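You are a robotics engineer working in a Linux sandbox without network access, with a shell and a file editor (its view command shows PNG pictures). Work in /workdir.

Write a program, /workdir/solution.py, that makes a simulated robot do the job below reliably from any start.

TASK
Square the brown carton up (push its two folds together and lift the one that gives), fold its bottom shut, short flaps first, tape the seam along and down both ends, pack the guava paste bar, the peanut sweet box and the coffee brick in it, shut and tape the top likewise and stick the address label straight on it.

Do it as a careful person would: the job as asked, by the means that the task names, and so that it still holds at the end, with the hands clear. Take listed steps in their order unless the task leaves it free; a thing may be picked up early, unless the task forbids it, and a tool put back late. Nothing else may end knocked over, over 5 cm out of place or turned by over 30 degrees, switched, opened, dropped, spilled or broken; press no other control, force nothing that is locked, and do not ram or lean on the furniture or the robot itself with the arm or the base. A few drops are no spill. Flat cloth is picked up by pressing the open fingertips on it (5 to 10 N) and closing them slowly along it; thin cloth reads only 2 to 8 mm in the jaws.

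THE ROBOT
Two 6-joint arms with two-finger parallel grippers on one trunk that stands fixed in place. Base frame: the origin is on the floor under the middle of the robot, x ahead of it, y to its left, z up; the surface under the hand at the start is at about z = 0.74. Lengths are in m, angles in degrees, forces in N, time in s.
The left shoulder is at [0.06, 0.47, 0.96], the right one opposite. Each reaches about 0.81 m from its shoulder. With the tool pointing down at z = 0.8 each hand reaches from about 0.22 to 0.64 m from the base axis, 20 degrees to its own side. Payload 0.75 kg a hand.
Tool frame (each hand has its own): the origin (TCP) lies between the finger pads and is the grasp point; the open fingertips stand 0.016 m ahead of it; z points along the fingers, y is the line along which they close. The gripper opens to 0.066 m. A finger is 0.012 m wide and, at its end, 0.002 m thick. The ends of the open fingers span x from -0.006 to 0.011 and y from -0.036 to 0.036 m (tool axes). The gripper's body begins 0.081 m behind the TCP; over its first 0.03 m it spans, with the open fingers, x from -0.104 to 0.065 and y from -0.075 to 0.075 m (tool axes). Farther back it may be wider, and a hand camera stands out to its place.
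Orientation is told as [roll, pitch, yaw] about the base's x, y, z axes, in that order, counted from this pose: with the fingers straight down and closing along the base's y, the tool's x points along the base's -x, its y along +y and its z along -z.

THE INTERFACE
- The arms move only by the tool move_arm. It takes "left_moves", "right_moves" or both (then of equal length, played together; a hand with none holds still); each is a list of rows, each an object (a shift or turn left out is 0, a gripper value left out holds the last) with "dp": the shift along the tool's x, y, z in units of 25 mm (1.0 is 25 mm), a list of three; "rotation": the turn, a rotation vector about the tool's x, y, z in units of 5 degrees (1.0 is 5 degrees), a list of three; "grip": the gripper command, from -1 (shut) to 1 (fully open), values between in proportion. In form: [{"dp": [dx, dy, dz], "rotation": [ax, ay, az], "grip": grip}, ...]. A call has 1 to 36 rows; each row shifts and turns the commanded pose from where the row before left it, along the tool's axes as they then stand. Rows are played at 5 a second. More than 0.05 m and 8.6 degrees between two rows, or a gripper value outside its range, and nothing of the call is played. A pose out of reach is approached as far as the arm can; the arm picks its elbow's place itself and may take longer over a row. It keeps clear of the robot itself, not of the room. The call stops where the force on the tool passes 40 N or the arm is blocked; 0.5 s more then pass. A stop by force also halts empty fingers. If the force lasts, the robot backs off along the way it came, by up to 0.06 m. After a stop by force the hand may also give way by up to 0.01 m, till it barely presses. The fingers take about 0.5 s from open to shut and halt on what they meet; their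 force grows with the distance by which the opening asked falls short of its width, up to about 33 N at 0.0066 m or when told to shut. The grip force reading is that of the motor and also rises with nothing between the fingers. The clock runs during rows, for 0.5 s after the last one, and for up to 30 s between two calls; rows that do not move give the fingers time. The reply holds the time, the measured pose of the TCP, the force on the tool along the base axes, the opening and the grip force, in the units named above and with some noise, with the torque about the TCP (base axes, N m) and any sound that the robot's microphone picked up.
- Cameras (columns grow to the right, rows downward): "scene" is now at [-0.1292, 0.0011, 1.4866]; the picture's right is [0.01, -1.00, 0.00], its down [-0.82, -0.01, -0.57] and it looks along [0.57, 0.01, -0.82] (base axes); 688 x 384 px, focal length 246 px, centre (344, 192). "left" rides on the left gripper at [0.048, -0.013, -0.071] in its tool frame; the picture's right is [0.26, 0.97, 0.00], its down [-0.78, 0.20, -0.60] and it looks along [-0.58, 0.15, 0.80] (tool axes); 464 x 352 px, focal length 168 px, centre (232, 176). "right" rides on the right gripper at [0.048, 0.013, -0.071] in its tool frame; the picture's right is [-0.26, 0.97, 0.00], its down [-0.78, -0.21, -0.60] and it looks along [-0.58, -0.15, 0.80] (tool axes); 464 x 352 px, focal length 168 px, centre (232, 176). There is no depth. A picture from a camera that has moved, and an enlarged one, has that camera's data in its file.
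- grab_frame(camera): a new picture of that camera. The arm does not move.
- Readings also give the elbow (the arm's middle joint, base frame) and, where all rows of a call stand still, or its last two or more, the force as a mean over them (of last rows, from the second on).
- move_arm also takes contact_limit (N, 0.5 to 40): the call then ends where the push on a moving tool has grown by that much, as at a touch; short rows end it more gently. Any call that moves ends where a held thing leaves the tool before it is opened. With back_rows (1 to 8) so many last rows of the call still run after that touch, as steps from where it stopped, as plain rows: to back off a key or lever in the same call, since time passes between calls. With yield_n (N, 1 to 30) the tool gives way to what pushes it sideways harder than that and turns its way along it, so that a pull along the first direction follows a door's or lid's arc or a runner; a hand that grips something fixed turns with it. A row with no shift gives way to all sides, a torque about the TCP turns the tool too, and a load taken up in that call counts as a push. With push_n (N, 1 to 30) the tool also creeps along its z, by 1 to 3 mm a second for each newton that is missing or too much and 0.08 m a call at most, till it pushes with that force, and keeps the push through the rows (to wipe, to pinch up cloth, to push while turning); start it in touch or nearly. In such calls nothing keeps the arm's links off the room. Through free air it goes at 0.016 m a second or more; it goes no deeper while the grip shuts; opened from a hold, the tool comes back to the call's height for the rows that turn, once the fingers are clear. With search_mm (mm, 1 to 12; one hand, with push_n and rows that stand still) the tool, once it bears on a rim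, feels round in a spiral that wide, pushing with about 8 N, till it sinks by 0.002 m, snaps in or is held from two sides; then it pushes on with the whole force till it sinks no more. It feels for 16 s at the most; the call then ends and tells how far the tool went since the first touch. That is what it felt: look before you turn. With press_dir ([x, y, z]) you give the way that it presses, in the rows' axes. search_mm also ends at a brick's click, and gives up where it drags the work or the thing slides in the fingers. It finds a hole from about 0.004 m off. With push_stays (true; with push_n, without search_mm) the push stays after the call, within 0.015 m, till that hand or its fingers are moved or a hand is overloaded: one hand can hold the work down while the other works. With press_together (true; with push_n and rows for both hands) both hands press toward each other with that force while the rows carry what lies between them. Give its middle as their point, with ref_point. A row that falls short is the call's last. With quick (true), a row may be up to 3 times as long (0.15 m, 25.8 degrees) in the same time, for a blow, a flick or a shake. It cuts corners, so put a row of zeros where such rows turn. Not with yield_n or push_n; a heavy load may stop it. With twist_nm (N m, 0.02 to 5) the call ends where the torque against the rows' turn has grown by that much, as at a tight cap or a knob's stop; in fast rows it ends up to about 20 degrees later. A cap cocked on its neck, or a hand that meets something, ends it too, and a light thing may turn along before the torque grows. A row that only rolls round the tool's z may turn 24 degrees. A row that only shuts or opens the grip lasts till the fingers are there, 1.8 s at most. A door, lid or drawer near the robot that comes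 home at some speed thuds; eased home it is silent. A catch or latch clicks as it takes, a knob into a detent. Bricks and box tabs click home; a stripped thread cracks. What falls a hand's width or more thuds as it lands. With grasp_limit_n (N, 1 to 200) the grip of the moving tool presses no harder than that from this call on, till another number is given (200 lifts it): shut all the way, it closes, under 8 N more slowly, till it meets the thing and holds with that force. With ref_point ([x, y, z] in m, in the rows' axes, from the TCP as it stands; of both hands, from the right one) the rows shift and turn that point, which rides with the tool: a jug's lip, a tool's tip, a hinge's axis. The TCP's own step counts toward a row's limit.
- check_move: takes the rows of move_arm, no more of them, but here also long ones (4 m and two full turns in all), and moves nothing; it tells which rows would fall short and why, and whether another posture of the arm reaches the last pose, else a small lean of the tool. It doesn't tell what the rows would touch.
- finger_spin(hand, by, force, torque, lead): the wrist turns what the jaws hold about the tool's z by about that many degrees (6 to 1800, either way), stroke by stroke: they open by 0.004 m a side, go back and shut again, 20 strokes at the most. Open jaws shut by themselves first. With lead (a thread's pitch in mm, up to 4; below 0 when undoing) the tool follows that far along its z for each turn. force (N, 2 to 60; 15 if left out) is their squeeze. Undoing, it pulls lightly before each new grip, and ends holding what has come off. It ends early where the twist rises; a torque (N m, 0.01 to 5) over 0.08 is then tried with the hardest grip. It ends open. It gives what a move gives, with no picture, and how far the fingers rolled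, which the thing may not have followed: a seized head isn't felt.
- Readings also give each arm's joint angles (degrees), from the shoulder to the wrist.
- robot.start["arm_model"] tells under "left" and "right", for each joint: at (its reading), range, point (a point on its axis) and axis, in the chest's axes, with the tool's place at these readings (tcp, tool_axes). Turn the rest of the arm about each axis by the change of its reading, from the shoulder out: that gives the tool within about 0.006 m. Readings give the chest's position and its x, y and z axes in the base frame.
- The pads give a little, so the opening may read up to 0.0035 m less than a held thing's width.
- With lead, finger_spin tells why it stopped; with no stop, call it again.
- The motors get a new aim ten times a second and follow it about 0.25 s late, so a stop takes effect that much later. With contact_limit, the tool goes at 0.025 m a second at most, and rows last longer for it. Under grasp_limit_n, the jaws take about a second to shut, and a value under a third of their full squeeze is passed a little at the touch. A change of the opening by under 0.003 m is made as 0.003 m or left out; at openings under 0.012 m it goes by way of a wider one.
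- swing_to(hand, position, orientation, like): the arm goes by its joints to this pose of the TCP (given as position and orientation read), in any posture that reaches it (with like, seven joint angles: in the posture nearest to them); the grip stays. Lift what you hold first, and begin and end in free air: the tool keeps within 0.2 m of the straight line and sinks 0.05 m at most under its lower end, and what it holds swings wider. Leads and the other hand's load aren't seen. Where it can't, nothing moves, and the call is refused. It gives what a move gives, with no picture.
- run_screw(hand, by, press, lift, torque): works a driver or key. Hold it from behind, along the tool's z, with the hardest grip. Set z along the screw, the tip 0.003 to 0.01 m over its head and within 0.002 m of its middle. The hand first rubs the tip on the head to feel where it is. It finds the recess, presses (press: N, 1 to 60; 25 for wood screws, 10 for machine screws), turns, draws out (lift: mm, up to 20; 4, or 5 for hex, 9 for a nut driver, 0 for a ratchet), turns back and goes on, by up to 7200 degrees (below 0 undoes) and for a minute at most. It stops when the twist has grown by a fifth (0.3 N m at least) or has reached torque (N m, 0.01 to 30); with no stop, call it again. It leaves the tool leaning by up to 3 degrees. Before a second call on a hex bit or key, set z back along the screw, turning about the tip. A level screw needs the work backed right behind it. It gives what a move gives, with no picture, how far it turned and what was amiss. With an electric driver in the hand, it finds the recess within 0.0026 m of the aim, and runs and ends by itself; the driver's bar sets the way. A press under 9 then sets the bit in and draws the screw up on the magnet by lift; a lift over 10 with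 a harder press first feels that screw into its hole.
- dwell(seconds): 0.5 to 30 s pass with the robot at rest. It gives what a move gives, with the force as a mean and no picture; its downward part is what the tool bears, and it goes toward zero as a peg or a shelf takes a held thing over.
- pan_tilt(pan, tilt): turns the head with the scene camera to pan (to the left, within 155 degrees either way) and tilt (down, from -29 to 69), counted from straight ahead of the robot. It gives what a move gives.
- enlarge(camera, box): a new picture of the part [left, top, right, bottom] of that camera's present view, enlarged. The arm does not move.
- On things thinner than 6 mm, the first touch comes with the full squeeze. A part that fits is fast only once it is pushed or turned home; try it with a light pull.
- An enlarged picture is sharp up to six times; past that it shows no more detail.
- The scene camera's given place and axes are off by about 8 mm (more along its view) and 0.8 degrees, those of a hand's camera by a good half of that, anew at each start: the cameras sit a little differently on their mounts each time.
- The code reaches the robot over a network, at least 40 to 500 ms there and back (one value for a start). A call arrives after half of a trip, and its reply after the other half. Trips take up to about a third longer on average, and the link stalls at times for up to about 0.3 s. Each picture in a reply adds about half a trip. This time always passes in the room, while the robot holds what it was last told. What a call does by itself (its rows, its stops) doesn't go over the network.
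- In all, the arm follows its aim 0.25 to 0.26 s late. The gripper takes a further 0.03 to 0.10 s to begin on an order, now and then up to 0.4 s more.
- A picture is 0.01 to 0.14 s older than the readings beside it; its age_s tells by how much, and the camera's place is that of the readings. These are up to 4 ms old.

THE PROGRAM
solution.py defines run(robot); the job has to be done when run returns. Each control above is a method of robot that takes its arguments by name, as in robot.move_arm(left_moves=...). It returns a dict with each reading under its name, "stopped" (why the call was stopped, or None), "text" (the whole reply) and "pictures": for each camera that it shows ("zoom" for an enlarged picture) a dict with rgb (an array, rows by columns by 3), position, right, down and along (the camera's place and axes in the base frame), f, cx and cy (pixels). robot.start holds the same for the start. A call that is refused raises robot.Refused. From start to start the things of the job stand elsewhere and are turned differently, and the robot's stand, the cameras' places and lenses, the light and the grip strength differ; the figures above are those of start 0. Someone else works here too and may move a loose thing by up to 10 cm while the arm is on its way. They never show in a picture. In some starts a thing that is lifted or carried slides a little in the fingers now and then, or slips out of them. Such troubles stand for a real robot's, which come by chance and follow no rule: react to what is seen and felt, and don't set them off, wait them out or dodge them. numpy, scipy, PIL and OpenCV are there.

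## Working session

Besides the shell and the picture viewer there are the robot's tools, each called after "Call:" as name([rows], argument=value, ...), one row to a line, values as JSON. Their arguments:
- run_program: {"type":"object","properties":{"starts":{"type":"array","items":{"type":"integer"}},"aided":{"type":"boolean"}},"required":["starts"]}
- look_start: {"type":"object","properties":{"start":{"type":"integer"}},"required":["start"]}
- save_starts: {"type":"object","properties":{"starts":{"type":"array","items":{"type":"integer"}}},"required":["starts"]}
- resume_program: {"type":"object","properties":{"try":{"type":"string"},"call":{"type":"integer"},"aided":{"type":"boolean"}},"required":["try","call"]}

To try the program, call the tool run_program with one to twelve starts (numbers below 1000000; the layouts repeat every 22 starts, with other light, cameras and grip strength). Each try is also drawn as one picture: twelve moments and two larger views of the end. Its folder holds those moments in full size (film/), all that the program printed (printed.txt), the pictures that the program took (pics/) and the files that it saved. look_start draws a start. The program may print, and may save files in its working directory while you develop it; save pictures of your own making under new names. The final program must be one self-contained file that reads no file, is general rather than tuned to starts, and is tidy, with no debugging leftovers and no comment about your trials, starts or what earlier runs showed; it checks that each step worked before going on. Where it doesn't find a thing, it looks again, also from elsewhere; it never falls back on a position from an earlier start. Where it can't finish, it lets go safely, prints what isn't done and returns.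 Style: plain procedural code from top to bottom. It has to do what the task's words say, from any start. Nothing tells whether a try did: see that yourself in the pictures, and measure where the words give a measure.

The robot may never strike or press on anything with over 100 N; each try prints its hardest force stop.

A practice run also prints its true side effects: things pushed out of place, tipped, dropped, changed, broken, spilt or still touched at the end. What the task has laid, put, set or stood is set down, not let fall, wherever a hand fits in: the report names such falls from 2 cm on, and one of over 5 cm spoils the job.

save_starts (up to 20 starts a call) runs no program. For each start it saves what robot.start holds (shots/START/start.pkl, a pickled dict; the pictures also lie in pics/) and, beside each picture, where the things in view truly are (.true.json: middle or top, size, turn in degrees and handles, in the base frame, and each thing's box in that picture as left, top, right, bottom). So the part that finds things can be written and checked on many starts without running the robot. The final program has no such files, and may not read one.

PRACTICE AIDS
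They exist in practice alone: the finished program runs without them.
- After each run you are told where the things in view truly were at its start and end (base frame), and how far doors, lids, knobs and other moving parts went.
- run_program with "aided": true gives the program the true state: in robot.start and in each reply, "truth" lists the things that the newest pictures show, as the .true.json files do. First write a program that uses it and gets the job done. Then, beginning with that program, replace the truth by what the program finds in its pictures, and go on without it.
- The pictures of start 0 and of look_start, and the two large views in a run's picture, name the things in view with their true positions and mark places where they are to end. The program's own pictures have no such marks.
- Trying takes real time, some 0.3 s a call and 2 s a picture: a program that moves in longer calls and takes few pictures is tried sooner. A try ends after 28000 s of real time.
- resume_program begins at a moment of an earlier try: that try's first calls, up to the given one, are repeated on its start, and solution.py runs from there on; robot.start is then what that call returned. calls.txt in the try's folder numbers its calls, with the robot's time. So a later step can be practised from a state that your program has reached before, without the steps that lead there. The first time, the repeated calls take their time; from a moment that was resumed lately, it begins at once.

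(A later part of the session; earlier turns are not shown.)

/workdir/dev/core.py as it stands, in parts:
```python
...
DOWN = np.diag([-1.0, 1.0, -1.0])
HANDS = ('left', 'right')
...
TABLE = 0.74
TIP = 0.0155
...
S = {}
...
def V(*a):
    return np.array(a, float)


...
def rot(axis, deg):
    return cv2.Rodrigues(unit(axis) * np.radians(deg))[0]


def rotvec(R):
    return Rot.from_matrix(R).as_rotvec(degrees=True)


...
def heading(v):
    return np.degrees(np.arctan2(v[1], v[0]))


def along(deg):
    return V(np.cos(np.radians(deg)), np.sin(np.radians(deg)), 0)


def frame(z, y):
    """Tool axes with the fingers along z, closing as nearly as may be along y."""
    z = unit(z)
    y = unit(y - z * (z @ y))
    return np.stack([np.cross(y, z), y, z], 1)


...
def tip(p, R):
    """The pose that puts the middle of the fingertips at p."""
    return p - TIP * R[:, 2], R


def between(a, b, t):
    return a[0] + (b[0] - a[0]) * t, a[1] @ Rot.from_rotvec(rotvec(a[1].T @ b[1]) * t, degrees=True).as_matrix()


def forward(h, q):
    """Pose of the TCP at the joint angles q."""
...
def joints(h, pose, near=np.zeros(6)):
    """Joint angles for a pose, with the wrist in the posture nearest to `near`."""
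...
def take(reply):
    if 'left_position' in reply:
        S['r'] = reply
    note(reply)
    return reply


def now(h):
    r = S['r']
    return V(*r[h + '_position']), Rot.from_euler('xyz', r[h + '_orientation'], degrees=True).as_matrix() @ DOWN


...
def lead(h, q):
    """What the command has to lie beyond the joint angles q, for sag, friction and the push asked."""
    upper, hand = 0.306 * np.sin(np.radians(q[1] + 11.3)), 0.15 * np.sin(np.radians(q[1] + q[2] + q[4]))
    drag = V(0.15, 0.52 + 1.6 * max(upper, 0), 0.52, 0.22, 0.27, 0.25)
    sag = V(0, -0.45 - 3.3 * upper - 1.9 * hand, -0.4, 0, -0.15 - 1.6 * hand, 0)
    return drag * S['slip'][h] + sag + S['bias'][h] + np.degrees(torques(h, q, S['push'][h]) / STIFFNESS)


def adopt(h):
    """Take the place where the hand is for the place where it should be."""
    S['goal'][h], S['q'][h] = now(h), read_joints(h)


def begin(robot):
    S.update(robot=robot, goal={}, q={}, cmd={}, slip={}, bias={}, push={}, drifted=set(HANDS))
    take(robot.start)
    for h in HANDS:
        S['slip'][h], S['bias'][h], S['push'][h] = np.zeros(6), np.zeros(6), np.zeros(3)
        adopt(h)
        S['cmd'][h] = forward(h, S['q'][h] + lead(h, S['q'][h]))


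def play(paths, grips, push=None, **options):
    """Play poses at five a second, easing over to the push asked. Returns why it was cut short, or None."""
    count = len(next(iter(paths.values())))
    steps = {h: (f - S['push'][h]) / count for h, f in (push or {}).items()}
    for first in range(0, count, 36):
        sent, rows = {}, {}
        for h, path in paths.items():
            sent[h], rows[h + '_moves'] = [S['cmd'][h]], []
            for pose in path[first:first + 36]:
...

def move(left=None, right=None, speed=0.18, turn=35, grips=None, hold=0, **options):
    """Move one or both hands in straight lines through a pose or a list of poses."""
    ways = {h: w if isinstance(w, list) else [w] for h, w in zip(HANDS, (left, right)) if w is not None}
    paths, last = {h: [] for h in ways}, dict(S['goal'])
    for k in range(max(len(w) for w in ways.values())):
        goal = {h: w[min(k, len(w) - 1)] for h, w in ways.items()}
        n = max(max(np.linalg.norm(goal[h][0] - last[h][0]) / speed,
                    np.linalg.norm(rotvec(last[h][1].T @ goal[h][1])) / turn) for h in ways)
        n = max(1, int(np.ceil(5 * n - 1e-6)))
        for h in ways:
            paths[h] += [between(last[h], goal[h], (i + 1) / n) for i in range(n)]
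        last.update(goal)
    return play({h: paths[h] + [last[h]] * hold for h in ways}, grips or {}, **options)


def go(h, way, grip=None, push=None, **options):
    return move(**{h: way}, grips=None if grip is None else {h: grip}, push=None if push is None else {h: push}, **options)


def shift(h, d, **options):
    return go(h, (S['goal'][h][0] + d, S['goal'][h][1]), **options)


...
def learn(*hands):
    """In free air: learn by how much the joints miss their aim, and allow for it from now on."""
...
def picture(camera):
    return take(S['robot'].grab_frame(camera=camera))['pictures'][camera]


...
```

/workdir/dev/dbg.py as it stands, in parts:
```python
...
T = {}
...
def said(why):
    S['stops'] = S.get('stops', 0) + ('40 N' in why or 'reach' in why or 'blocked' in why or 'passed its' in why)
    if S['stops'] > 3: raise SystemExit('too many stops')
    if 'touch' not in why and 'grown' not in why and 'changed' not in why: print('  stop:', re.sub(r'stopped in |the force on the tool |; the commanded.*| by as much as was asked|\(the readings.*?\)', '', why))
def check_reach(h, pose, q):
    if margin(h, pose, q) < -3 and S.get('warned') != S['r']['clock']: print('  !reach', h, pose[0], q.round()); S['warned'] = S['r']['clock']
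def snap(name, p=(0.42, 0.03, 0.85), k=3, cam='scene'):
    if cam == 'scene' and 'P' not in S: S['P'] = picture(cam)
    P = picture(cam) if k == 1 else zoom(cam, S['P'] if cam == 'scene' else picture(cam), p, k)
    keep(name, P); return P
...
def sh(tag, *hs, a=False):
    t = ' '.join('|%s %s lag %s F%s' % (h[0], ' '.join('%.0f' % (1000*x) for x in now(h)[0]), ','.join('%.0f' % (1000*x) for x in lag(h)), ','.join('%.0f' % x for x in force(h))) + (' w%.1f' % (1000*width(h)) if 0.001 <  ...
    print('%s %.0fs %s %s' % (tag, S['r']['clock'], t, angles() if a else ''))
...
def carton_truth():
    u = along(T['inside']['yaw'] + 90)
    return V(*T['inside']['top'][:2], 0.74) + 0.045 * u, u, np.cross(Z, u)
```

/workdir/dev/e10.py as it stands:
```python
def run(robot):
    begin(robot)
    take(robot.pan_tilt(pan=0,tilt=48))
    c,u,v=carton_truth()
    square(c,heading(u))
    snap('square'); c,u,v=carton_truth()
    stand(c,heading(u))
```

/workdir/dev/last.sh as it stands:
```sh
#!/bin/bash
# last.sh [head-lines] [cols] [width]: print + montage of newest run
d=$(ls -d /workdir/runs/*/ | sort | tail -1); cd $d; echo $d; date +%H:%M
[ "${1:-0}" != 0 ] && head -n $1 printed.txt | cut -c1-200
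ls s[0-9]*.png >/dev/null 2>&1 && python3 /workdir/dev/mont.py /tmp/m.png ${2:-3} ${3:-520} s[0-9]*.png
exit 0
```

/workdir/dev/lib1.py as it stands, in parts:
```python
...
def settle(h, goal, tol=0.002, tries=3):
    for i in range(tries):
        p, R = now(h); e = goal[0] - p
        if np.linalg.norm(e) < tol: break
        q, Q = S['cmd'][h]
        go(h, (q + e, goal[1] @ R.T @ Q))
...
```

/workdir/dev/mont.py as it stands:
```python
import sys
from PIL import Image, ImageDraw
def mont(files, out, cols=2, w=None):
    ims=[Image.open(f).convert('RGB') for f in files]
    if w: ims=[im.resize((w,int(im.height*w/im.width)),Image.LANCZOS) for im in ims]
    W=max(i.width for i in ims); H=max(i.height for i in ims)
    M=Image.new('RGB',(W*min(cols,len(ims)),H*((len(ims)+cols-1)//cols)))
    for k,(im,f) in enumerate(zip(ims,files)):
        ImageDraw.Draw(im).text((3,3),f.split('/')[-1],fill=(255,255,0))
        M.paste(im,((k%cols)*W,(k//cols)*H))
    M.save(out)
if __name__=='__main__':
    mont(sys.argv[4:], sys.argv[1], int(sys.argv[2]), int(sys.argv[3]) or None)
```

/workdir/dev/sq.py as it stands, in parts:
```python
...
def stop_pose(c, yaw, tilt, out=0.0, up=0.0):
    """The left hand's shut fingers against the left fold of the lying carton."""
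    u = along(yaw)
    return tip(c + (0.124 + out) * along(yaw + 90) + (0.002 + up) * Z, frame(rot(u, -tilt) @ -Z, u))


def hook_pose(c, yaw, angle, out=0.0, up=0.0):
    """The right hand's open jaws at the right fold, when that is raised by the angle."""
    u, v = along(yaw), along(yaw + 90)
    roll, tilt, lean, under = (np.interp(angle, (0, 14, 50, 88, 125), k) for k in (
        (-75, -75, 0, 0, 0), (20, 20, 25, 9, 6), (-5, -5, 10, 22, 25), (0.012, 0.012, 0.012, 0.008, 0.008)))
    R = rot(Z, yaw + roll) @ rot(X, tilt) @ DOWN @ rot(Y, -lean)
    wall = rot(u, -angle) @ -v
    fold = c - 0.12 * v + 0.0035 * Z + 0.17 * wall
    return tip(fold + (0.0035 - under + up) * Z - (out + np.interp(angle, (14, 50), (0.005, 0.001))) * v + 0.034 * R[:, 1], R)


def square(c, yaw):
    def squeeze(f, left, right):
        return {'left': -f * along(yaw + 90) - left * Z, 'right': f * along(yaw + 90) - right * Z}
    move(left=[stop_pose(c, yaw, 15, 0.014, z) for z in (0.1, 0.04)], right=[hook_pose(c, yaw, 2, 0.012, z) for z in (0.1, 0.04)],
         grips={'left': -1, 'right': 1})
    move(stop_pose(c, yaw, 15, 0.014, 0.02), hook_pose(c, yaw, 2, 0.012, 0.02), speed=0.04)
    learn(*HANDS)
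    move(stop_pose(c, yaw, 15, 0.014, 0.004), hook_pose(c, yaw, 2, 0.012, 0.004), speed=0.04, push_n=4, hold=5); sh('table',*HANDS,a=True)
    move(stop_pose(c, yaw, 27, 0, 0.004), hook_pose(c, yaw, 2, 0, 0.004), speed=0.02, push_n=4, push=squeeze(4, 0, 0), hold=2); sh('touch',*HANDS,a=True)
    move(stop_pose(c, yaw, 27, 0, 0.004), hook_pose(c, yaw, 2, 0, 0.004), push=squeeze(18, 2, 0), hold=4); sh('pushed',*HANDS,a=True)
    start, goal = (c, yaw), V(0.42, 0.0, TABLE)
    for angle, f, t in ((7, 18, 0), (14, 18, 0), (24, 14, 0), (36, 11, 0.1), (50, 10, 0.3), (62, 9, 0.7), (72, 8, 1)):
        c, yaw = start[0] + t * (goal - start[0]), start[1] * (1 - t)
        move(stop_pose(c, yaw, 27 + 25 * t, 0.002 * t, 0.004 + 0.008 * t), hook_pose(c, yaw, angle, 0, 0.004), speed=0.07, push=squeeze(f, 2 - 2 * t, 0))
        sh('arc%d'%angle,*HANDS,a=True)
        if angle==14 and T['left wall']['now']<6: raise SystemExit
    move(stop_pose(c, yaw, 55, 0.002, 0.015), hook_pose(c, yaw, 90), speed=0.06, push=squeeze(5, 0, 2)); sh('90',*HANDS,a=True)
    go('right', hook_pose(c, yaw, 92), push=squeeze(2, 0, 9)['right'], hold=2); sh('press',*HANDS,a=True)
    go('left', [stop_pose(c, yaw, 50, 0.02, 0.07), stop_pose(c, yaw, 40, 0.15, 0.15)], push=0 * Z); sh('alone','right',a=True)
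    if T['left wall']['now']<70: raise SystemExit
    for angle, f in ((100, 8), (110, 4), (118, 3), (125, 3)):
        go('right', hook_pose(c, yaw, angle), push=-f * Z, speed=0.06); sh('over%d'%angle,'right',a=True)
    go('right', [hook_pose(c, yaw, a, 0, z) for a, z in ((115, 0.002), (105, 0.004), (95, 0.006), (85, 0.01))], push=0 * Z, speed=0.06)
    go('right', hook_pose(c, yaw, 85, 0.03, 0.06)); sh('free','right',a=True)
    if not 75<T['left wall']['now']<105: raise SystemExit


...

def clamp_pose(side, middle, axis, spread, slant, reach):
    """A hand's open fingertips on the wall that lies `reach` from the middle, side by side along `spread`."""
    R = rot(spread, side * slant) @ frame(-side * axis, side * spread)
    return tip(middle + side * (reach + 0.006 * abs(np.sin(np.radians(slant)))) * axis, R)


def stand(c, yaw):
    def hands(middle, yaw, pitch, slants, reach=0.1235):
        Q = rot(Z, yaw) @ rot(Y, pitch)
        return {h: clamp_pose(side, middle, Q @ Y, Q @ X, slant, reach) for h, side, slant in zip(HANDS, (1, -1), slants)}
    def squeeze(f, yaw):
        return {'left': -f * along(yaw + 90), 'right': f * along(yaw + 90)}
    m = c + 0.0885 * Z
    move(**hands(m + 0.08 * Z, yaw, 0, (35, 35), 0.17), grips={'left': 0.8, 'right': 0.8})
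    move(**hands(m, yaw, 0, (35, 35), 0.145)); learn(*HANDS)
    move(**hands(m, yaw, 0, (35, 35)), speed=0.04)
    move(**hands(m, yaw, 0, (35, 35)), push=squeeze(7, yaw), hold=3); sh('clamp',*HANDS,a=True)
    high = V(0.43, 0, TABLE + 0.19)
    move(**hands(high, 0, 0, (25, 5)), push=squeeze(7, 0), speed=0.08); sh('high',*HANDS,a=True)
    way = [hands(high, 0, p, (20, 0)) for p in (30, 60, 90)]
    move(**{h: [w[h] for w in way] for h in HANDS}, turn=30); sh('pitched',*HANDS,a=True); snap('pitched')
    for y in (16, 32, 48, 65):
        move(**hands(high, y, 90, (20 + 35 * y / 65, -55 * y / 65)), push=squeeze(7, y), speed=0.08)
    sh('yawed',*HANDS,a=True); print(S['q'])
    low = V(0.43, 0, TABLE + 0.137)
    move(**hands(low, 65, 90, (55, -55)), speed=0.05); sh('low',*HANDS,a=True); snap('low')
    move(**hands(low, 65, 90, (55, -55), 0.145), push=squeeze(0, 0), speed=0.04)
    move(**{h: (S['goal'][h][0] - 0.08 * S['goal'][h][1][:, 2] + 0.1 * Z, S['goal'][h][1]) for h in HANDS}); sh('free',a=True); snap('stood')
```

Call:
run_program(starts=[5], aided=true)

```text
start 5: the program crashed; ended at 23 s after 16 calls; force stops 1, the hardest at 40 N; side effects: yd carton right is still touched; yd carton back is still touched; yd carton left is still touched; picture: runs/030_start5/film.png
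truly, at the start (base frame, m): brown carton middle [0.386, 0.149, 0.742], turned -90.0 degrees; guava paste bar middle [0.328, 0.419, 0.759], turned 126.0 degrees; brown carton inside top [0.342, 0.149, 0.828], turned -90.0 degrees; peanut sweet box middle [0.555, 0.333, 0.759], turned -58.0 degrees; coffee brick middle [0.679, 0.294, 0.761], turned -110.0 degrees; address label middle [0.41, -0.486, 0.815], turned -89.0 degrees; brown carton left wall middle [0.386, 0.184, 0.749], turned to 2.0 degrees (shut 90.0, open 0.0); brown carton left top flap middle [0.476, 0.185, 0.749], turned to 0.0 degrees (shut 90.0, open 0.0); brown carton left bottom flap middle [0.296, 0.184, 0.749], turned to 0.0 degrees (shut 90.0, open 0.0); brown carton back bottom flap middle [0.293, -0.021, 0.752], turned to 0.0 degrees (shut 90.0, open 0.0); brown carton front top flap middle [0.48, 0.149, 0.742], turned to 0.0 degrees (shut 90.0, open 0.0); brown carton back wall middle [0.387, -0.021, 0.752], turned to 178.0 degrees (shut 90.0, open 0.0); brown carton front bottom flap middle [0.293, 0.148, 0.742], turned to 0.0 degrees (shut 90.0, open 0.0); brown carton back top flap middle [0.481, -0.02, 0.752], turned to 0.0 degrees (shut 90.0, open 0.0)
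truly, at the end (base frame, m): brown carton middle [0.431, 0.03, 0.78], turned -94.0 degrees; guava paste bar middle [0.328, 0.419, 0.759], turned 126.0 degrees; peanut sweet box middle [0.555, 0.333, 0.759], turned -58.0 degrees; coffee brick middle [0.679, 0.294, 0.761], turned -110.0 degrees; address label middle [0.41, -0.486, 0.815], turned -89.0 degrees; brown carton right wall middle [0.427, -0.113, 0.892], turned to 57.5 degrees (shut 90.0, open 0.0); brown carton left wall middle [0.445, 0.122, 0.832], turned to 57.5 degrees (shut 90.0, open 0.0); brown carton back wall middle [0.442, -0.021, 0.945], turned to 122.5 degrees (shut 90.0, open 0.0); brown carton right bottom flap middle [0.338, -0.104, 0.901], turned to -0.0 degrees (shut 90.0, open 0.0); brown carton left top flap middle [0.534, 0.113, 0.823], turned to -0.5 degrees (shut 90.0, open 0.0); brown carton back top flap middle [0.535, -0.031, 0.935], turned to 0.0 degrees (shut 90.0, open 0.0); brown carton left bottom flap middle [0.356, 0.131, 0.841], turned to 0.0 degrees (shut 90.0, open 0.0); brown carton back bottom flap middle [0.349, -0.012, 0.954], turned to 0.0 degrees (shut 90.0, open 0.0); brown carton front top flap middle [0.524, 0.022, 0.773], turned to 4.1 degrees (shut 90.0, open 0.0); brown carton front bottom flap middle [0.338, 0.04, 0.79], turned to 0.4 degrees (shut 90.0, open 0.0); red tape gun middle [0.495, -0.309, 0.769], turned -5.0 degrees
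truly, parts that move: brown carton left wall turns from 90 (shut) to 0 (open) degrees: 2 at the start, 2 to 57.5 on the way, 57.5 at the end; brown carton left top flap turns from 90 (shut) to 0 (open) degrees: 0 at the start, -0.5 to 0 on the way, -0.5 at the end; brown carton left bottom flap turns from 90 (shut) to 0 (open) degrees: 0 at the start, 0 to 0 on the way, 0 at the end; brown carton back bottom flap turns from 90 (shut) to 0 (open) degrees: 0 at the start, 0 to 0 on the way, 0 at the end; brown carton front top flap turns from 90 (shut) to 0 (open) degrees: 0 at the start, 0 to 4.4 on the way, 4.1 at the end; brown carton back wall turns from 90 (shut) to 0 (open) degrees: 178 at the start, 122.5 to 178 on the way, 122.5 at the end; brown carton front bottom flap turns from 90 (shut) to 0 (open) degrees: 0 at the start, 0 to 0.4 on the way, 0.4 at the end; brown carton back top flap turns from 90 (shut) to 0 (open) degrees: 0 at the start, 0 to 0 on the way, 0 at the end
53, 830] -90.0
pushed 11s |l 389 279 755 lag -2,1,4 F3,18,7 |r 415 -136 765 lag -2,-5,6 F-4,-21,16 lw=2 in[344, 152, 830] -90.0
arc7 12s |l 389 279 756 lag -2,1,4 F2,19,12 |r 413 -136 772 lag 0,-3,14 F4,-14,-7 lw=4 in[344, 153, 830] -91.0
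arc14 13s |l 389 279 756 lag -2,1,4 F2,17,9 |r 412 -134 791 lag 1,-1,16 F-0,-18,-6 lw=11 in[344, 153, 830] -91.0
arc24 14s |l 389 280 755 lag -2,1,4 F-4,15,10 |r 412 -116 823 lag -3,1,12 F1,-15,-1 lw=22 in[344, 152, 830] -91.0
arc36 16s |l 396 268 755 lag -6,-2,5 F-4,15,6 |r 403 -95 861 lag -1,-9,6 F0,-8,-1 lw=38 in[349, 141, 830] -92.0
arc50 17s |l 392 223 755 lag 5,15,6 F-5,5,1 |r 386 -86 888 lag 8,-16,9 F1,-2,-4 lw=53 in[343, 98, 834] -92.0
arc62 19s |l 410 178 754 lag 0,3,9 F-4,9,0 |r 404 -116 915 lag 2,-13,1 F4,-2,3 lw=54 in[362, 59, 844] -92.0
arc72 20s |l 430 147 752 lag -10,-9,11 F-5,14,3 |r 421 -133 935 lag -5,-12,-8 F-3,-10,6 lw=55 in[381, 36, 851] -93.0
  stop: row 5 (right hand): passed its limit at 40 N 
90 22s |l 432 155 752 lag 0,0,0 F-2,4,3 |r 450 -106 964 lag 0,0,0 F3,2,3 ftf=4 lw=56 in[400, 54, 868] -92.0
press 23s |l 433 156 752 lag -1,-1,0 F-2,4,3 |r 444 -101 965 lag -29,18,-36 F-2,-16,19 ftf=4 lw=58 in[397, 56, 868] -94.0
Traceback (most recent call last):
  File "solution.py", line 395, in run
    square(c,heading(u))
    ~~~~~~^^^^^^^^^^^^^^
  File "solution.py", line 352, in square
    go('left', [stop_pose(c, yaw, 50, 0.02, 0.07), stop_pose(c, yaw, 40, 0.15, 0.15)], push=0 * Z); sh('alone','right',a=True)
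    ~~^^^^^^^^^^^^^^^^^^^^^^^^^^^^^^^^^^^^^^^^^^^^^^^^^^^^^^^^^^^^^^^^^^^^^^^^^^^^^^^^^^^^^^^^^^^^
  File "solution.py", line 222, in go
    return move(**{h: way}, grips=None if grip is None else {h: grip}, push=None if push is None else {h: push}, **options)
  File "solution.py", line 218, in move
    return play({h: paths[h] + [last[h]] * hold for h in ways}, grips or {}, **options)
  File "solution.py", line 184, in play
    reply = take(S['robot'].move_arm(**rows, **options))
                 ~~~~~~~~~~~~~~~~~~~^^^^^^^^^^^^^^^^^^^
Refused: row 1 steps farther than a row can; nothing moved
```

```bash
cd /workdir/dev; python3 - <<'E'
s=open('core.py').read()
a=s.index('def play('); b=s.index('def move(')
s=s[:a]+'''def commands(paths, push):
    """For each row, the pose to send to each hand, so that it passes its path with the push asked."""
    count = len(next(iter(paths.values())))
    steps = {h: (f - S['push'][h]) / count for h, f in push.items()}
    sent = [{h: S['cmd'][h] for h in paths}]
    for k in range(count):
        row, last = {}, sent[-1]
        for h, path in paths.items():
            q = joints(h, path[k], S['q'][h])
            check_reach(h, path[k], q)
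            S['push'][h] = S['push'][h] + steps.get(h, 0)
            S['slip'][h] = np.clip(S['slip'][h] + (q - S['q'][h]) / 0.2, -1, 1)
            S['q'][h], S['goal'][h], row[h] = q, path[k], forward(h, q + lead(h, q))
        n = 1 + int(max(max(np.linalg.norm(row[h][0] - last[h][0]) / 0.048,
                            np.linalg.norm(rotvec(last[h][1].T @ row[h][1])) / 8.4) for h in paths))
        sent += [{h: between(last[h], row[h], (i + 1) / n) for h in paths} for i in range(n)]
    return sent


def play(paths, grips, push=None, **options):
    """Play poses at five a second, easing over to the push asked. Returns why it was cut short, or None."""
    everything = commands(paths, push or {})
    for first in range(0, len(everything) - 1, 36):
        sent, rows = everything[first:first + 37], {}
        for h in paths:
            rows[h + '_moves'] = [{'dp': (a[h][1].T @ (b[h][0] - a[h][0]) / 0.025).tolist(),
                                   'rotation': (rotvec(a[h][1].T @ b[h][1]) / 5).tolist(),
                                   **({'grip': float(grips[h])} if h in grips else {})} for a, b in zip(sent, sent[1:])]
        reply = take(S['robot'].move_arm(**rows, **options))
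        S['cmd'].update(sent[-1])
        why = reply['stopped'] or next((key for key in reply if 'out of reach' in key), None)
        if why or 'push_n' in options:
            S['drifted'] |= set(paths)
        if why:
            said(why)
            row = re.search(r'row (\\d+)', why)
            for h in paths:
                adopt(h)
                S['push'][h] = np.zeros(3)
                if not reply['stopped']:
                    S['cmd'][h] = forward(h, S['q'][h] + lead(h, S['q'][h]))
                elif row and "row's line" in why:
                    k = min(int(row.group(1)), len(sent) - 1)
                    (a, _), (b, R) = sent[k - 1][h], sent[k][h]
                    S['cmd'][h] = a + (b - a) * ((now(h)[0] - a) @ (b - a)) / ((b - a) @ (b - a) + 1e-9), R
                else:
                    S['cmd'][h] = now(h)
            return why
    return None


'''+s[b:]
open('core.py','w').write(s)
s=open('sq.py').read()
a=s.index('    roll, tilt, lean, under'); b=s.index('def square')
s=s[:a]+'''    roll, tilt, lean, under = (np.interp(angle, (0, 14, 55, 90), k) for k in (
        (-75, -75, 0, 0), (20, 20, 28, 28), (-5, -5, 10, 15), (0.012, 0.012, 0.028, 0.031)))
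    R = rot(Z, yaw + roll) @ rot(X, tilt) @ DOWN @ rot(Y, -lean)
    fold = c - 0.12 * v + 0.0035 * Z + 0.17 * rot(u, -angle) @ -v
    inward = np.interp(angle, (14, 55, 65, 90, 125), (-0.005, 0.014, 0.01, -0.0035, -0.024))
    return tip(fold + (0.0035 - under + up) * Z + (inward - out) * v + 0.034 * R[:, 1], R)


'''+s[b:]
s=s.replace("sh('arc%d'%angle,*HANDS,a=True)","angle>30 and sh('arc%d'%angle,*HANDS,a=True)").replace("; sh('table',*HANDS,a=True)","").replace("; sh('pushed',*HANDS,a=True)","")
open('sq.py','w').write(s)
E
cat core.py dbg.py sq.py e10.py > ../solution.py
```

```text
(no output)
```

Call:
run_program(starts=[5], aided=true)

```text
start 5: the program ran to its end; ended at 25 s after 16 calls; force stops 0; side effects: yd carton right is still touched; picture: runs/031_start5/film.png
truly, at the start (base frame, m): brown carton middle [0.386, 0.149, 0.742], turned -90.0 degrees; guava paste bar middle [0.328, 0.419, 0.759], turned 126.0 degrees; brown carton inside top [0.342, 0.149, 0.828], turned -90.0 degrees; peanut sweet box middle [0.555, 0.333, 0.759], turned -58.0 degrees; coffee brick middle [0.679, 0.294, 0.761], turned -110.0 degrees; address label middle [0.41, -0.486, 0.815], turned -89.0 degrees; brown carton left wall middle [0.386, 0.184, 0.749], turned to 2.0 degrees (shut 90.0, open 0.0); brown carton left top flap middle [0.476, 0.185, 0.749], turned to 0.0 degrees (shut 90.0, open 0.0); brown carton left bottom flap middle [0.296, 0.184, 0.749], turned to 0.0 degrees (shut 90.0, open 0.0); brown carton back bottom flap middle [0.293, -0.021, 0.752], turned to 0.0 degrees (shut 90.0, open 0.0); brown carton front top flap middle [0.48, 0.149, 0.742], turned to 0.0 degrees (shut 90.0, open 0.0); brown carton back wall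 middle [0.387, -0.021, 0.752], turned to 178.0 degrees (shut 90.0, open 0.0); brown carton front bottom flap middle [0.293, 0.148, 0.742], turned to 0.0 degrees (shut 90.0, open 0.0); brown carton back top flap middle [0.481, -0.02, 0.752], turned to 0.0 degrees (shut 90.0, open 0.0)
truly, at the end (base frame, m): brown carton middle [0.414, 0.1, 0.744], turned -90.0 degrees; guava paste bar middle [0.328, 0.419, 0.759], turned 126.0 degrees; brown carton inside top [0.369, 0.102, 0.831], turned -90.0 degrees; peanut sweet box middle [0.555, 0.333, 0.759], turned -58.0 degrees; coffee brick middle [0.679, 0.294, 0.761], turned -110.0 degrees; address label middle [0.41, -0.486, 0.815], turned -89.0 degrees; brown carton right wall middle [0.413, -0.069, 0.817], turned to 55.3 degrees (shut 90.0, open 0.0); brown carton back wall middle [0.413, 0.006, 0.889], turned to 124.7 degrees (shut 90.0, open 0.0); brown carton right top flap middle [0.503, -0.069, 0.817], turned to -0.1 degrees (shut 90.0, open 0.0); brown carton back top flap middle [0.507, 0.005, 0.889], turned to 0.1 degrees (shut 90.0, open 0.0); brown carton right bottom flap middle [0.323, -0.068, 0.817], turned to -0.1 degrees (shut 90.0, open 0.0); brown carton left wall middle [0.415, 0.174, 0.815], turned to 55.3 degrees (shut 90.0, open 0.0); brown carton back bottom flap middle [0.319, 0.006, 0.889], turned to 0.1 degrees (shut 90.0, open 0.0); brown carton left top flap middle [0.504, 0.174, 0.815], turned to 0.0 degrees (shut 90.0, open 0.0); brown carton left bottom flap middle [0.325, 0.175, 0.815], turned to 0.0 degrees (shut 90.0, open 0.0); brown carton front top flap middle [0.508, 0.099, 0.744], turned to 0.8 degrees (shut 90.0, open 0.0)
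truly, parts that move: brown carton left wall turns from 90 (shut) to 0 (open) degrees: 2 at the start, 2 to 88.4 on the way, 55.3 at the end; brown carton left top flap turns from 90 (shut) to 0 (open) degrees: 0 at the start, 0 to 0 on the way, 0 at the end; brown carton left bottom flap turns from 90 (shut) to 0 (open) degrees: 0 at the start, 0 to 0 on the way, 0 at the end; brown carton back bottom flap turns from 90 (shut) to 0 (open) degrees: 0 at the start, 0 to 0.1 on the way, 0.1 at the end; brown carton front top flap turns from 90 (shut) to 0 (open) degrees: 0 at the start, 0 to 0.9 on the way, 0.8 at the end; brown carton back wall turns from 90 (shut) to 0 (open) degrees: 178 at the start, 91.6 to 178 on the way, 124.7 at the end; brown carton front bottom flap turns from 90 (shut) to 0 (open) degrees: 0 at the start, 0 to 2 on the way, 1.1 at the end; brown carton back top flap turns from 90 (shut) to 0 (open) degrees: 0 at the start, 0 to 0.1 on the way, 0.1 at the end
touch 10s |l 389 280 756 lag -2,0,4 F1,6,8 |r 415 -137 766 lag -2,-4,6 F-10,-13,11 lw=2 in[345, 153, 830] -90.0
arc36 16s |l 397 272 755 lag -7,-6,5 F-8,20,13 |r 412 -98 853 lag -8,1,5 F-0,-13,0 lw=35 in[352, 145, 830] -91.0
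arc50 17s |l 396 232 755 lag 1,6,6 F-5,9,4 |r 395 -77 881 lag 4,-13,3 F1,-4,-1 lw=57 in[348, 104, 830] -93.0
arc62 19s |l 409 176 754 lag 1,5,8 F-4,9,1 |r 407 -112 898 lag -0,-9,4 F5,-1,2 fbf=2 lw=66 in[362, 46, 831] -91.0
arc72 20s |l 421 137 753 lag -1,1,11 F-5,10,2 |r 419 -135 909 lag -2,-8,4 F4,-2,2 fbf=2 lw=72 in[374, 9, 833] -91.0
90 22s |l 421 142 752 lag -1,-3,14 F1,7,-1 |r 434 -105 916 lag -18,4,-1 F-4,-14,8 fbf=1 lw=83 in[383, 13, 838] -91.0
press 23s |l 420 142 752 lag -1,-3,14 F1,5,-0 |r 430 -98 911 lag -14,2,4 F1,-4,8 fbf=1 lw=88 in[381, 9, 832] -91.0
alone 25s |r 418 -90 905 lag -2,-6,10 F1,-0,1 fbf=1 lw=55 in[369, 102, 831] -90.0
```

```bash
cd /workdir/dev; python3 - <<'E'
s=open('sq.py').read()
a=s.index("    go('right', hook_pose(c, yaw, 92)"); b=s.index("    if not 75<")
s=s[:a]+'''    R = S['goal']['right'][1]
    go('right', S['goal']['right'], push_n=13, press_dir=list(R.T @ -Z), hold=7); sh('press',*HANDS,a=True)
    go('left', [stop_pose(c, yaw, 50, 0.02, 0.07), stop_pose(c, yaw, 40, 0.15, 0.15)], push=0 * Z); sh('alone','right',a=True)
    if T['left wall']['now']<70: raise SystemExit
    p, R = now('right')
    finger = p + R @ V(0, 0.034, TIP)
    def leaning(angle, tilt):
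        R = rot(X, tilt) @ DOWN @ rot(Y, -20)
        return tip(finger + 0.17 * (rot(X, -angle) @ -Y - Z) - 0.034 * R[:, 1], R)
    go('right', [leaning(95, 18), leaning(104, 8)], push_n=12, speed=0.04, push=0 * Z); sh('104','right',a=True)
    adopt('right')
    go('right', [leaning(a, 8) for a in (111, 118, 125)], speed=0.05); sh('125','right',a=True)
    go('right', [leaning(a, 8) for a in (115, 105, 95)], speed=0.05); sh('back','right',a=True)
    shift('right', V(0, -0.02, 0.06), push=0 * Z); sh('free','right',a=True)
'''+s[b:]
s=s.replace("    adopt('right')\n    go('right', [leaning(a, 8) for a in (111","    settle('right', -11 * Z)\n    go('right', [leaning(a, 8) for a in (111").replace("(111, 118, 125)], speed=0.05)","(111, 118, 125)], speed=0.05, push=-3 * Z)").replace("(115, 105, 95)], speed=0.05)","(115, 105, 95)], speed=0.05, push=0 * Z)")
s=s.replace("    finger = p + R","    settle('right', -13 * Z)\n    finger = p + R").replace("push_n=12, speed=0.04, push=0 * Z)","push_n=12, speed=0.04)")
open('sq.py','w').write(s)
s=open('core.py').read()
s=s.replace('''def begin(robot):''','''def settle(h, push):
    """Start afresh from the readings, knowing only with what force the hand pushes."""
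    adopt(h)
    S['push'][h] = push
    S['cmd'][h] = forward(h, S['q'][h] + lead(h, S['q'][h]))[0], S['cmd'][h][1]


def begin(robot):''')
open('core.py','w').write(s)
E
cat core.py dbg.py sq.py e10.py > ../solution.py
```

```text
(no output)
```

Call:
run_program(starts=[5], aided=true)

```text
start 5: the program ran to its end; ended at 33 s after 20 calls; force stops 0; side effects: none; picture: runs/032_start5/film.png
truly, at the start (base frame, m): brown carton middle [0.386, 0.149, 0.742], turned -90.0 degrees; guava paste bar middle [0.328, 0.419, 0.759], turned 126.0 degrees; brown carton inside top [0.342, 0.149, 0.828], turned -90.0 degrees; peanut sweet box middle [0.555, 0.333, 0.759], turned -58.0 degrees; coffee brick middle [0.679, 0.294, 0.761], turned -110.0 degrees; address label middle [0.41, -0.486, 0.815], turned -89.0 degrees; brown carton left wall middle [0.386, 0.184, 0.749], turned to 2.0 degrees (shut 90.0, open 0.0); brown carton left top flap middle [0.476, 0.185, 0.749], turned to 0.0 degrees (shut 90.0, open 0.0); brown carton left bottom flap middle [0.296, 0.184, 0.749], turned to 0.0 degrees (shut 90.0, open 0.0); brown carton back bottom flap middle [0.293, -0.021, 0.752], turned to 0.0 degrees (shut 90.0, open 0.0); brown carton front top flap middle [0.48, 0.149, 0.742], turned to 0.0 degrees (shut 90.0, open 0.0); brown carton back wall middle [0.387, -0.021, 0.752], turned to 178.0 degrees (shut 90.0, open 0.0); brown carton front bottom flap middle [0.293, 0.148, 0.742], turned to 0.0 degrees (shut 90.0, open 0.0); brown carton back top flap middle [0.481, -0.02, 0.752], turned to 0.0 degrees (shut 90.0, open 0.0)
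truly, at the end (base frame, m): brown carton middle [0.405, 0.0, 0.742], turned -89.0 degrees; guava paste bar middle [0.328, 0.419, 0.759], turned 126.0 degrees; peanut sweet box middle [0.555, 0.333, 0.759], turned -58.0 degrees; coffee brick middle [0.679, 0.294, 0.761], turned -110.0 degrees; address label middle [0.41, -0.486, 0.815], turned -89.0 degrees; brown carton back wall middle [0.406, -0.051, 0.908], turned to 107.5 degrees (shut 90.0, open 0.0); brown carton back top flap middle [0.499, -0.049, 0.908], turned to 0.0 degrees (shut 90.0, open 0.0); brown carton back bottom flap middle [0.312, -0.053, 0.908], turned to 0.1 degrees (shut 90.0, open 0.0); brown carton right bottom flap middle [0.318, -0.149, 0.824], turned to -0.1 degrees (shut 90.0, open 0.0); brown carton left wall middle [0.403, 0.096, 0.825], turned to 72.5 degrees (shut 90.0, open 0.0); brown carton left top flap middle [0.493, 0.098, 0.825], turned to 0.0 degrees (shut 90.0, open 0.0); brown carton left bottom flap middle [0.313, 0.094, 0.825], turned to 0.0 degrees (shut 90.0, open 0.0); brown carton front top flap middle [0.498, 0.002, 0.742], turned to 0.8 degrees (shut 90.0, open 0.0); brown carton front bottom flap middle [0.311, -0.002, 0.743], turned to 1.1 degrees (shut 90.0, open 0.0); red tape gun middle [0.495, -0.309, 0.769], turned -5.0 degrees; leaflet middle [0.828, -0.103, 0.873], turned -85.0 degrees
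truly, parts that move: brown carton left wall turns from 90 (shut) to 0 (open) degrees: 2 at the start, 2 to 129.6 on the way, 72.5 at the end; brown carton left top flap turns from 90 (shut) to 0 (open) degrees: 0 at the start, 0 to 0 on the way, 0 at the end; brown carton left bottom flap turns from 90 (shut) to 0 (open) degrees: 0 at the start, 0 to 0 on the way, 0 at the end; brown carton back bottom flap turns from 90 (shut) to 0 (open) degrees: 0 at the start, 0 to 0.1 on the way, 0.1 at the end; brown carton front top flap turns from 90 (shut) to 0 (open) degrees: 0 at the start, 0 to 0.8 on the way, 0.8 at the end; brown carton back wall turns from 90 (shut) to 0 (open) degrees: 178 at the start, 50.4 to 178 on the way, 107.5 at the end; brown carton front bottom flap turns from 90 (shut) to 0 (open) degrees: 0 at the start, 0 to 1.8 on the way, 1.1 at the end; brown carton back top flap turns from 90 (shut) to 0 (open) degrees: 0 at the start, 0 to 0 on the way, 0 at the end
touch 10s |l 388 280 756 lag -2,0,4 F-3,7,13 |r 416 -137 765 lag -2,-3,6 F-8,-11,8 lw=2 in[342, 152, 830] -90.0
arc36 16s |l 398 272 755 lag -7,-6,5 F-8,21,16 |r 412 -98 855 lag -8,0,3 F-1,-14,1 lw=36 in[350, 144, 830] -90.0
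arc50 17s |l 396 231 755 lag 0,7,6 F-4,9,2 |r 394 -77 882 lag 4,-13,2 F0,-4,-1 lw=57 in[346, 103, 830] -92.0
arc62 19s |l 408 175 754 lag 2,6,9 F-5,8,2 |r 406 -112 899 lag 1,-9,3 F5,-1,1 fbf=2 lw=66 in[359, 46, 831] -91.0
arc72 20s |l 420 134 753 lag 1,4,11 F-5,9,2 |r 417 -134 910 lag -0,-9,3 F6,-1,2 fbf=1 lw=74 in[371, 6, 833] -91.0
90 21s |l 420 141 752 lag 0,-2,14 F2,4,0 |r 427 -100 914 lag -11,-1,1 F-3,-8,3 fbf=1 lw=88 in[377, 9, 835] -91.0
press 24s |l 416 135 753 lag 4,4,13 F0,3,-1 |r 420 -83 909 lag -4,-18,6 F2,-1,14 fbf=1 lw=98 in[372, 2, 833] -91.0
alone 26s |r 419 -83 907 lag -3,-18,8 F2,-1,12 fbf=1 lw=97 in[371, 4, 828] -91.0
104 28s |r 409 -36 899 lag 9,-4,17 F-4,-5,3 fbf=1 lw=124 in[354, -23, 828] -91.0
125 30s |r 422 11 889 lag -4,5,1 F-6,-10,1 fbf=1 lw=130 in[362, 1, 828] -89.0
back 32s |r 421 -68 924 lag -3,1,-4 F6,8,2 fbf=1 lw=101 in[360, -1, 828] -89.0
free 34s |r 422 -87 981 lag -4,1,-0 F1,2,-4 fbf=1 lw=73 in[360, -1, 828] -89.0
```

```bash
cd /workdir/dev; ./last.sh 0 2 520
```

```text
/workdir/runs/032_start5/
03:28
```

```bash
cd /workdir/dev
python3 - <<'E'
s=open('sq.py').read()
s=s.replace("(111, 118, 125)], speed=0.05, push=-3 * Z); sh('125','right',a=True)","(111, 118, 125, 132)], speed=0.05, push=-3 * Z, hold=30); sh('125','right',a=True)")
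s=s.replace("75<T","65<T").replace("def stand(c, yaw):","def stand(c, yaw, angle):").replace("m = c + 0.0885 * Z","m = c + 0.0035 * Z + 0.085 * rot(along(yaw), -angle) @ -along(yaw + 90)")
s=s.replace("angle>30 and sh","angle>70 and sh").replace("; sh('touch',*HANDS,a=True)","").replace("; sh('90',*HANDS,a=True)","").replace("; sh('alone','right',a=True)","")
open('sq.py','w').write(s)
s=open('e10.py').read()
s=s.replace("stand(c,heading(u))","stand(c,heading(u),T['left wall']['now'])")
open('e10.py','w').write(s)
E
cat core.py dbg.py sq.py e10.py > ../solution.py
```

```text
(no output)
```

Call:
run_program(starts=[5], aided=true)

```text
start 5: the program ran to its end; ended at 64 s after 39 calls; force stops 0; side effects: yd carton left bottom is still touched; picture: runs/033_start5/film.png
truly, at the start (base frame, m): brown carton middle [0.386, 0.149, 0.742], turned -90.0 degrees; guava paste bar middle [0.328, 0.419, 0.759], turned 126.0 degrees; brown carton inside top [0.342, 0.149, 0.828], turned -90.0 degrees; peanut sweet box middle [0.555, 0.333, 0.759], turned -58.0 degrees; coffee brick middle [0.679, 0.294, 0.761], turned -110.0 degrees; address label middle [0.41, -0.486, 0.815], turned -89.0 degrees; brown carton left wall middle [0.386, 0.184, 0.749], turned to 2.0 degrees (shut 90.0, open 0.0); brown carton left top flap middle [0.476, 0.185, 0.749], turned to 0.0 degrees (shut 90.0, open 0.0); brown carton left bottom flap middle [0.296, 0.184, 0.749], turned to 0.0 degrees (shut 90.0, open 0.0); brown carton back bottom flap middle [0.293, -0.021, 0.752], turned to 0.0 degrees (shut 90.0, open 0.0); brown carton front top flap middle [0.48, 0.149, 0.742], turned to 0.0 degrees (shut 90.0, open 0.0); brown carton back wall middle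 [0.387, -0.021, 0.752], turned to 178.0 degrees (shut 90.0, open 0.0); brown carton front bottom flap middle [0.293, 0.148, 0.742], turned to 0.0 degrees (shut 90.0, open 0.0); brown carton back top flap middle [0.481, -0.02, 0.752], turned to 0.0 degrees (shut 90.0, open 0.0)
truly, at the end (base frame, m): brown carton middle [0.325, -0.008, 0.742], turned -29.0 degrees; guava paste bar middle [0.328, 0.419, 0.759], turned 126.0 degrees; brown carton inside top [0.303, -0.047, 0.828], turned -29.0 degrees; peanut sweet box middle [0.555, 0.333, 0.759], turned -58.0 degrees; coffee brick middle [0.679, 0.294, 0.761], turned -110.0 degrees; address label middle [0.41, -0.486, 0.815], turned -89.0 degrees; brown carton left top flap middle [0.313, 0.102, 0.808], turned to 0.0 degrees (shut 90.0, open 0.0); brown carton left wall middle [0.269, 0.024, 0.808], turned to 47.7 degrees (shut 90.0, open 0.0); brown carton right wall middle [0.48, -0.095, 0.805], turned to 47.7 degrees (shut 90.0, open 0.0); brown carton back wall middle [0.424, -0.064, 0.871], turned to 132.3 degrees (shut 90.0, open 0.0); brown carton right bottom flap middle [0.436, -0.174, 0.805], turned to -0.1 degrees (shut 90.0, open 0.0); brown carton back bottom flap middle [0.378, -0.146, 0.871], turned to 0.1 degrees (shut 90.0, open 0.0); brown carton right top flap middle [0.524, -0.017, 0.805], turned to -0.5 degrees (shut 90.0, open 0.0); brown carton back top flap middle [0.47, 0.018, 0.871], turned to 0.1 degrees (shut 90.0, open 0.0); brown carton front top flap middle [0.371, 0.074, 0.743], turned to 1.2 degrees (shut 90.0, open 0.0); red tape gun middle [0.495, -0.309, 0.769], turned -5.0 degrees
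truly, parts that move: brown carton left wall turns from 90 (shut) to 0 (open) degrees: 2 at the start, 2 to 135 on the way, 47.7 at the end; brown carton left top flap turns from 90 (shut) to 0 (open) degrees: 0 at the start, 0 to 0 on the way, 0 at the end; brown carton left bottom flap turns from 90 (shut) to 0 (open) degrees: 0 at the start, 0 to 0.1 on the way, 0.1 at the end; brown carton back bottom flap turns from 90 (shut) to 0 (open) degrees: 0 at the start, 0 to 0.1 on the way, 0.1 at the end; brown carton front top flap turns from 90 (shut) to 0 (open) degrees: 0 at the start, 0 to 4.3 on the way, 1.2 at the end; brown carton back wall turns from 90 (shut) to 0 (open) degrees: 178 at the start, 45 to 178 on the way, 132.3 at the end; brown carton front bottom flap turns from 90 (shut) to 0 (open) degrees: 0 at the start, 0 to 2.1 on the way, 0.9 at the end; brown carton back top flap turns from 90 (shut) to 0 (open) degrees: 0 at the start, 0 to 0.1 on the way, 0.1 at the end
arc72 20s |l 420 135 753 lag 0,3,11 F-6,9,0 |r 417 -134 910 lag 0,-9,3 F6,-1,2 fbf=2 lw=73 in[368, 7, 833] -91.0
press 24s |l 417 137 753 lag 3,2,13 F3,3,-1 |r 422 -85 910 lag -7,-16,5 F1,-0,14 fbf=1 lw=96 in[371, 5, 833] -92.0
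104 28s |r 410 -35 901 lag 10,-6,15 F-4,-5,4 fbf=1 lw=122 in[351, -19, 828] -91.0
125 37s |r 427 24 880 lag -7,7,-2 F-2,-5,4 fbf=1 lw=135 in[362, 2, 828] -89.0
back 40s |r 422 -70 924 lag -2,2,-3 F6,8,1 fbf=1 lw=101 in[359, 0, 828] -90.0
free 41s |r 426 -96 980 lag -5,8,0 F1,0,-4 fbf=1 lw=93 in[359, 0, 828] -90.0
clamp 48s |l 405 138 836 lag -1,5,2 F-3,7,1 w59.1 |r 403 -130 837 lag 1,-5,-0 F-5,-7,2 w59.1 lw=92 rw=92 in[359, 0, 828] -90.0
high 50s |l 420 127 936 lag 11,13,0 F0,-1,-4 w59.1 |r 420 -127 930 lag 10,-12,2 F-5,-1,3 w59.1 lw=85 rw=85 in[362, 9, 828] -89.0
pitched 54s |l 430 129 928 lag 6,11,2 F-5,3,4 w58.7 |r 430 -133 933 lag 0,-6,-3 F2,-2,4 w58.4 lw=82 rw=82 in[346, 17, 828] -90.0
yawed 59s |l 323 73 930 lag -12,-3,0 F0,0,-6 w58.7 |r 546 -68 928 lag 3,-2,2 F-6,-8,4 w58.7 ftf=1 lw=80 rw=80 in[372, -64, 829] -35.0
{'left': array([ -43.2679,   24.9521,  132.311 , -141.0227,   71.9554,   75.9296]), 'right': array([ 21.2317,  60.2053,  54.8404,  94.8054,  79.8363, -25.4732])}
low 61s |l 325 73 877 lag -14,-3,0 F-6,3,6 w58.7 |r 562 -74 921 lag -12,4,-44 F-2,-8,26 w55.4 ftf=2 rtf=3 lw=74 rw=74 in[374, -64, 832] -34.0
  !reach right [ 0.5686 -0.0786  0.877 ] [ 20.  71.  43.  94.  81. -24.]
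  stop: right hand out of reach, approached as far as the arm can
free 64s  ftf=1 lw=48 in[303, -47, 828] -29.0
```

```bash
cd /workdir/dev; ./last.sh 0 2 520
```

```text
/workdir/runs/033_start5/
03:30
```

View /tmp/m.png

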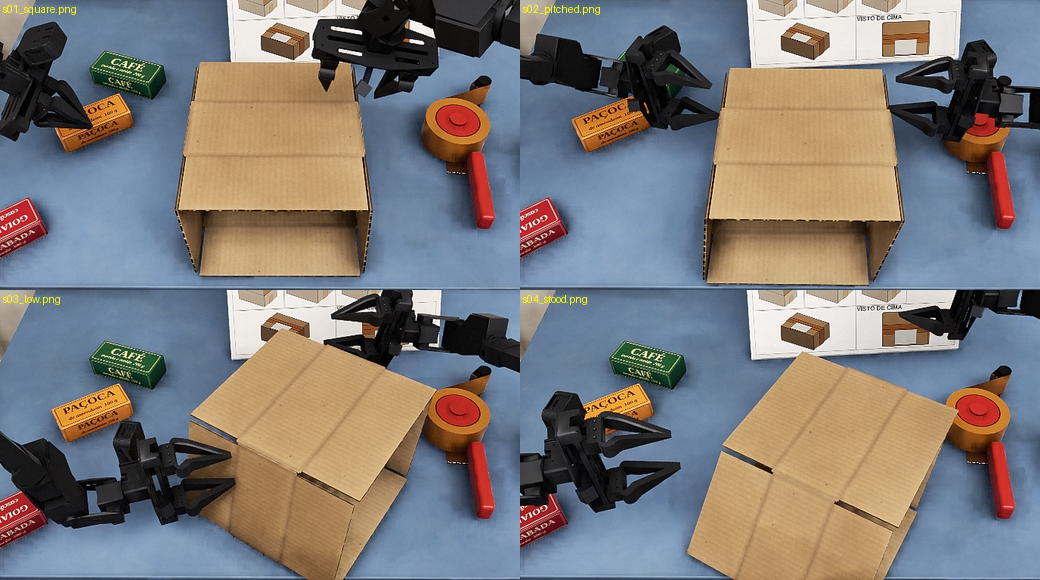

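```bash
cd /workdir/dev
cat ../runs/033_start5/calls.txt | sed -n 18,28p | cut -c1-150
python3 - <<'E'
s=open('sq.py').read()
a=s.index('def clamp_pose')
s=s[:a]+'''def clamp_pose(side, middle, axis, spread, slant, reach):
    """A hand's open fingertips on the wall that lies `reach` from the middle, side by side along `spread`."""
    R = rot(spread, side * slant) @ frame(-side * axis, side * spread)
    return tip(middle + side * (reach + 0.003 * abs(np.sin(np.radians(slant)))) * axis, R)


def together(way, squeeze=8, **options):
    return move(**{h: [w[h] for w in way] for h in HANDS}, push_n=squeeze, press_together=True, **options)


def stand(c, yaw, angle):
    def hands(middle, yaw, pitch, slants, reach=0.1235):
        Q = rot(Z, yaw) @ rot(Y, pitch)
        return {h: clamp_pose(side, middle, Q @ Y, Q @ X, slant, reach) for h, side, slant in zip(HANDS, (1, -1), slants)}
    m = c + 0.0035 * Z + 0.085 * rot(along(yaw), -angle) @ -along(yaw + 90)
    move(**hands(m + 0.08 * Z, yaw, 0, (30, 30), 0.17), grips={'left': 0.8, 'right': 0.8})
    move(**hands(m, yaw, 0, (30, 30), 0.145)); learn(*HANDS)
    together([hands(m, yaw, 0, (30, 30))], speed=0.04, hold=10); sh('clamp',*HANDS,a=True)
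    high = V(0.43, 0, TABLE + 0.19)
    together([hands(high, 0, 0, (25, 5))], speed=0.08); sh('high',*HANDS,a=True)
    if T['inside']['top'][2]<0.88: raise SystemExit
    together([hands(high, 0, p, (20, 0)) for p in (30, 60, 90)], turn=30); sh('pitched',*HANDS,a=True); snap('pitched')
    together([hands(high, y, 90, (20 + 35 * y / 65, -55 * y / 65)) for y in (16, 32, 48, 65)], speed=0.08)
    sh('yawed',*HANDS,a=True)
    low = V(0.42, 0, TABLE + 0.137)
    together([hands(low, 65, 90, (55, -55))], speed=0.05); sh('low',*HANDS,a=True); snap('low')
    for h, side in zip(HANDS, (1, -1)):
        settle(h, -8 * side * along(155))
    move(**hands(low, 65, 90, (55, -55), 0.14), push={h: 0 * Z for h in HANDS}, speed=0.04)
    move(**{h: (S['goal'][h][0] - 0.08 * S['goal'][h][1][:, 2] + 0.1 * Z, S['goal'][h][1]) for h in HANDS}); sh('free',a=True); snap('stood')
'''
open('sq.py','w').write(s)
E
cat > e13.py <<'E'
def run(robot):
    begin(robot)
    picture('scene'); c,u,v=carton_truth()
    stand(c,heading(u),T['left wall']['now'])
E
cat core.py dbg.py sq.py e13.py > ../solution.py
```

```text
18 35.3 s move_arm
19 36.9 s move_arm
20 39.9 s move_arm
21 40.9 s move_arm
22 40.9 s grab_frame
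23 41.0 s enlarge
24 44.5 s move_arm
25 45.6 s move_arm
26 46.8 s move_arm
27 48.2 s move_arm
28 50.2 s move_arm
```

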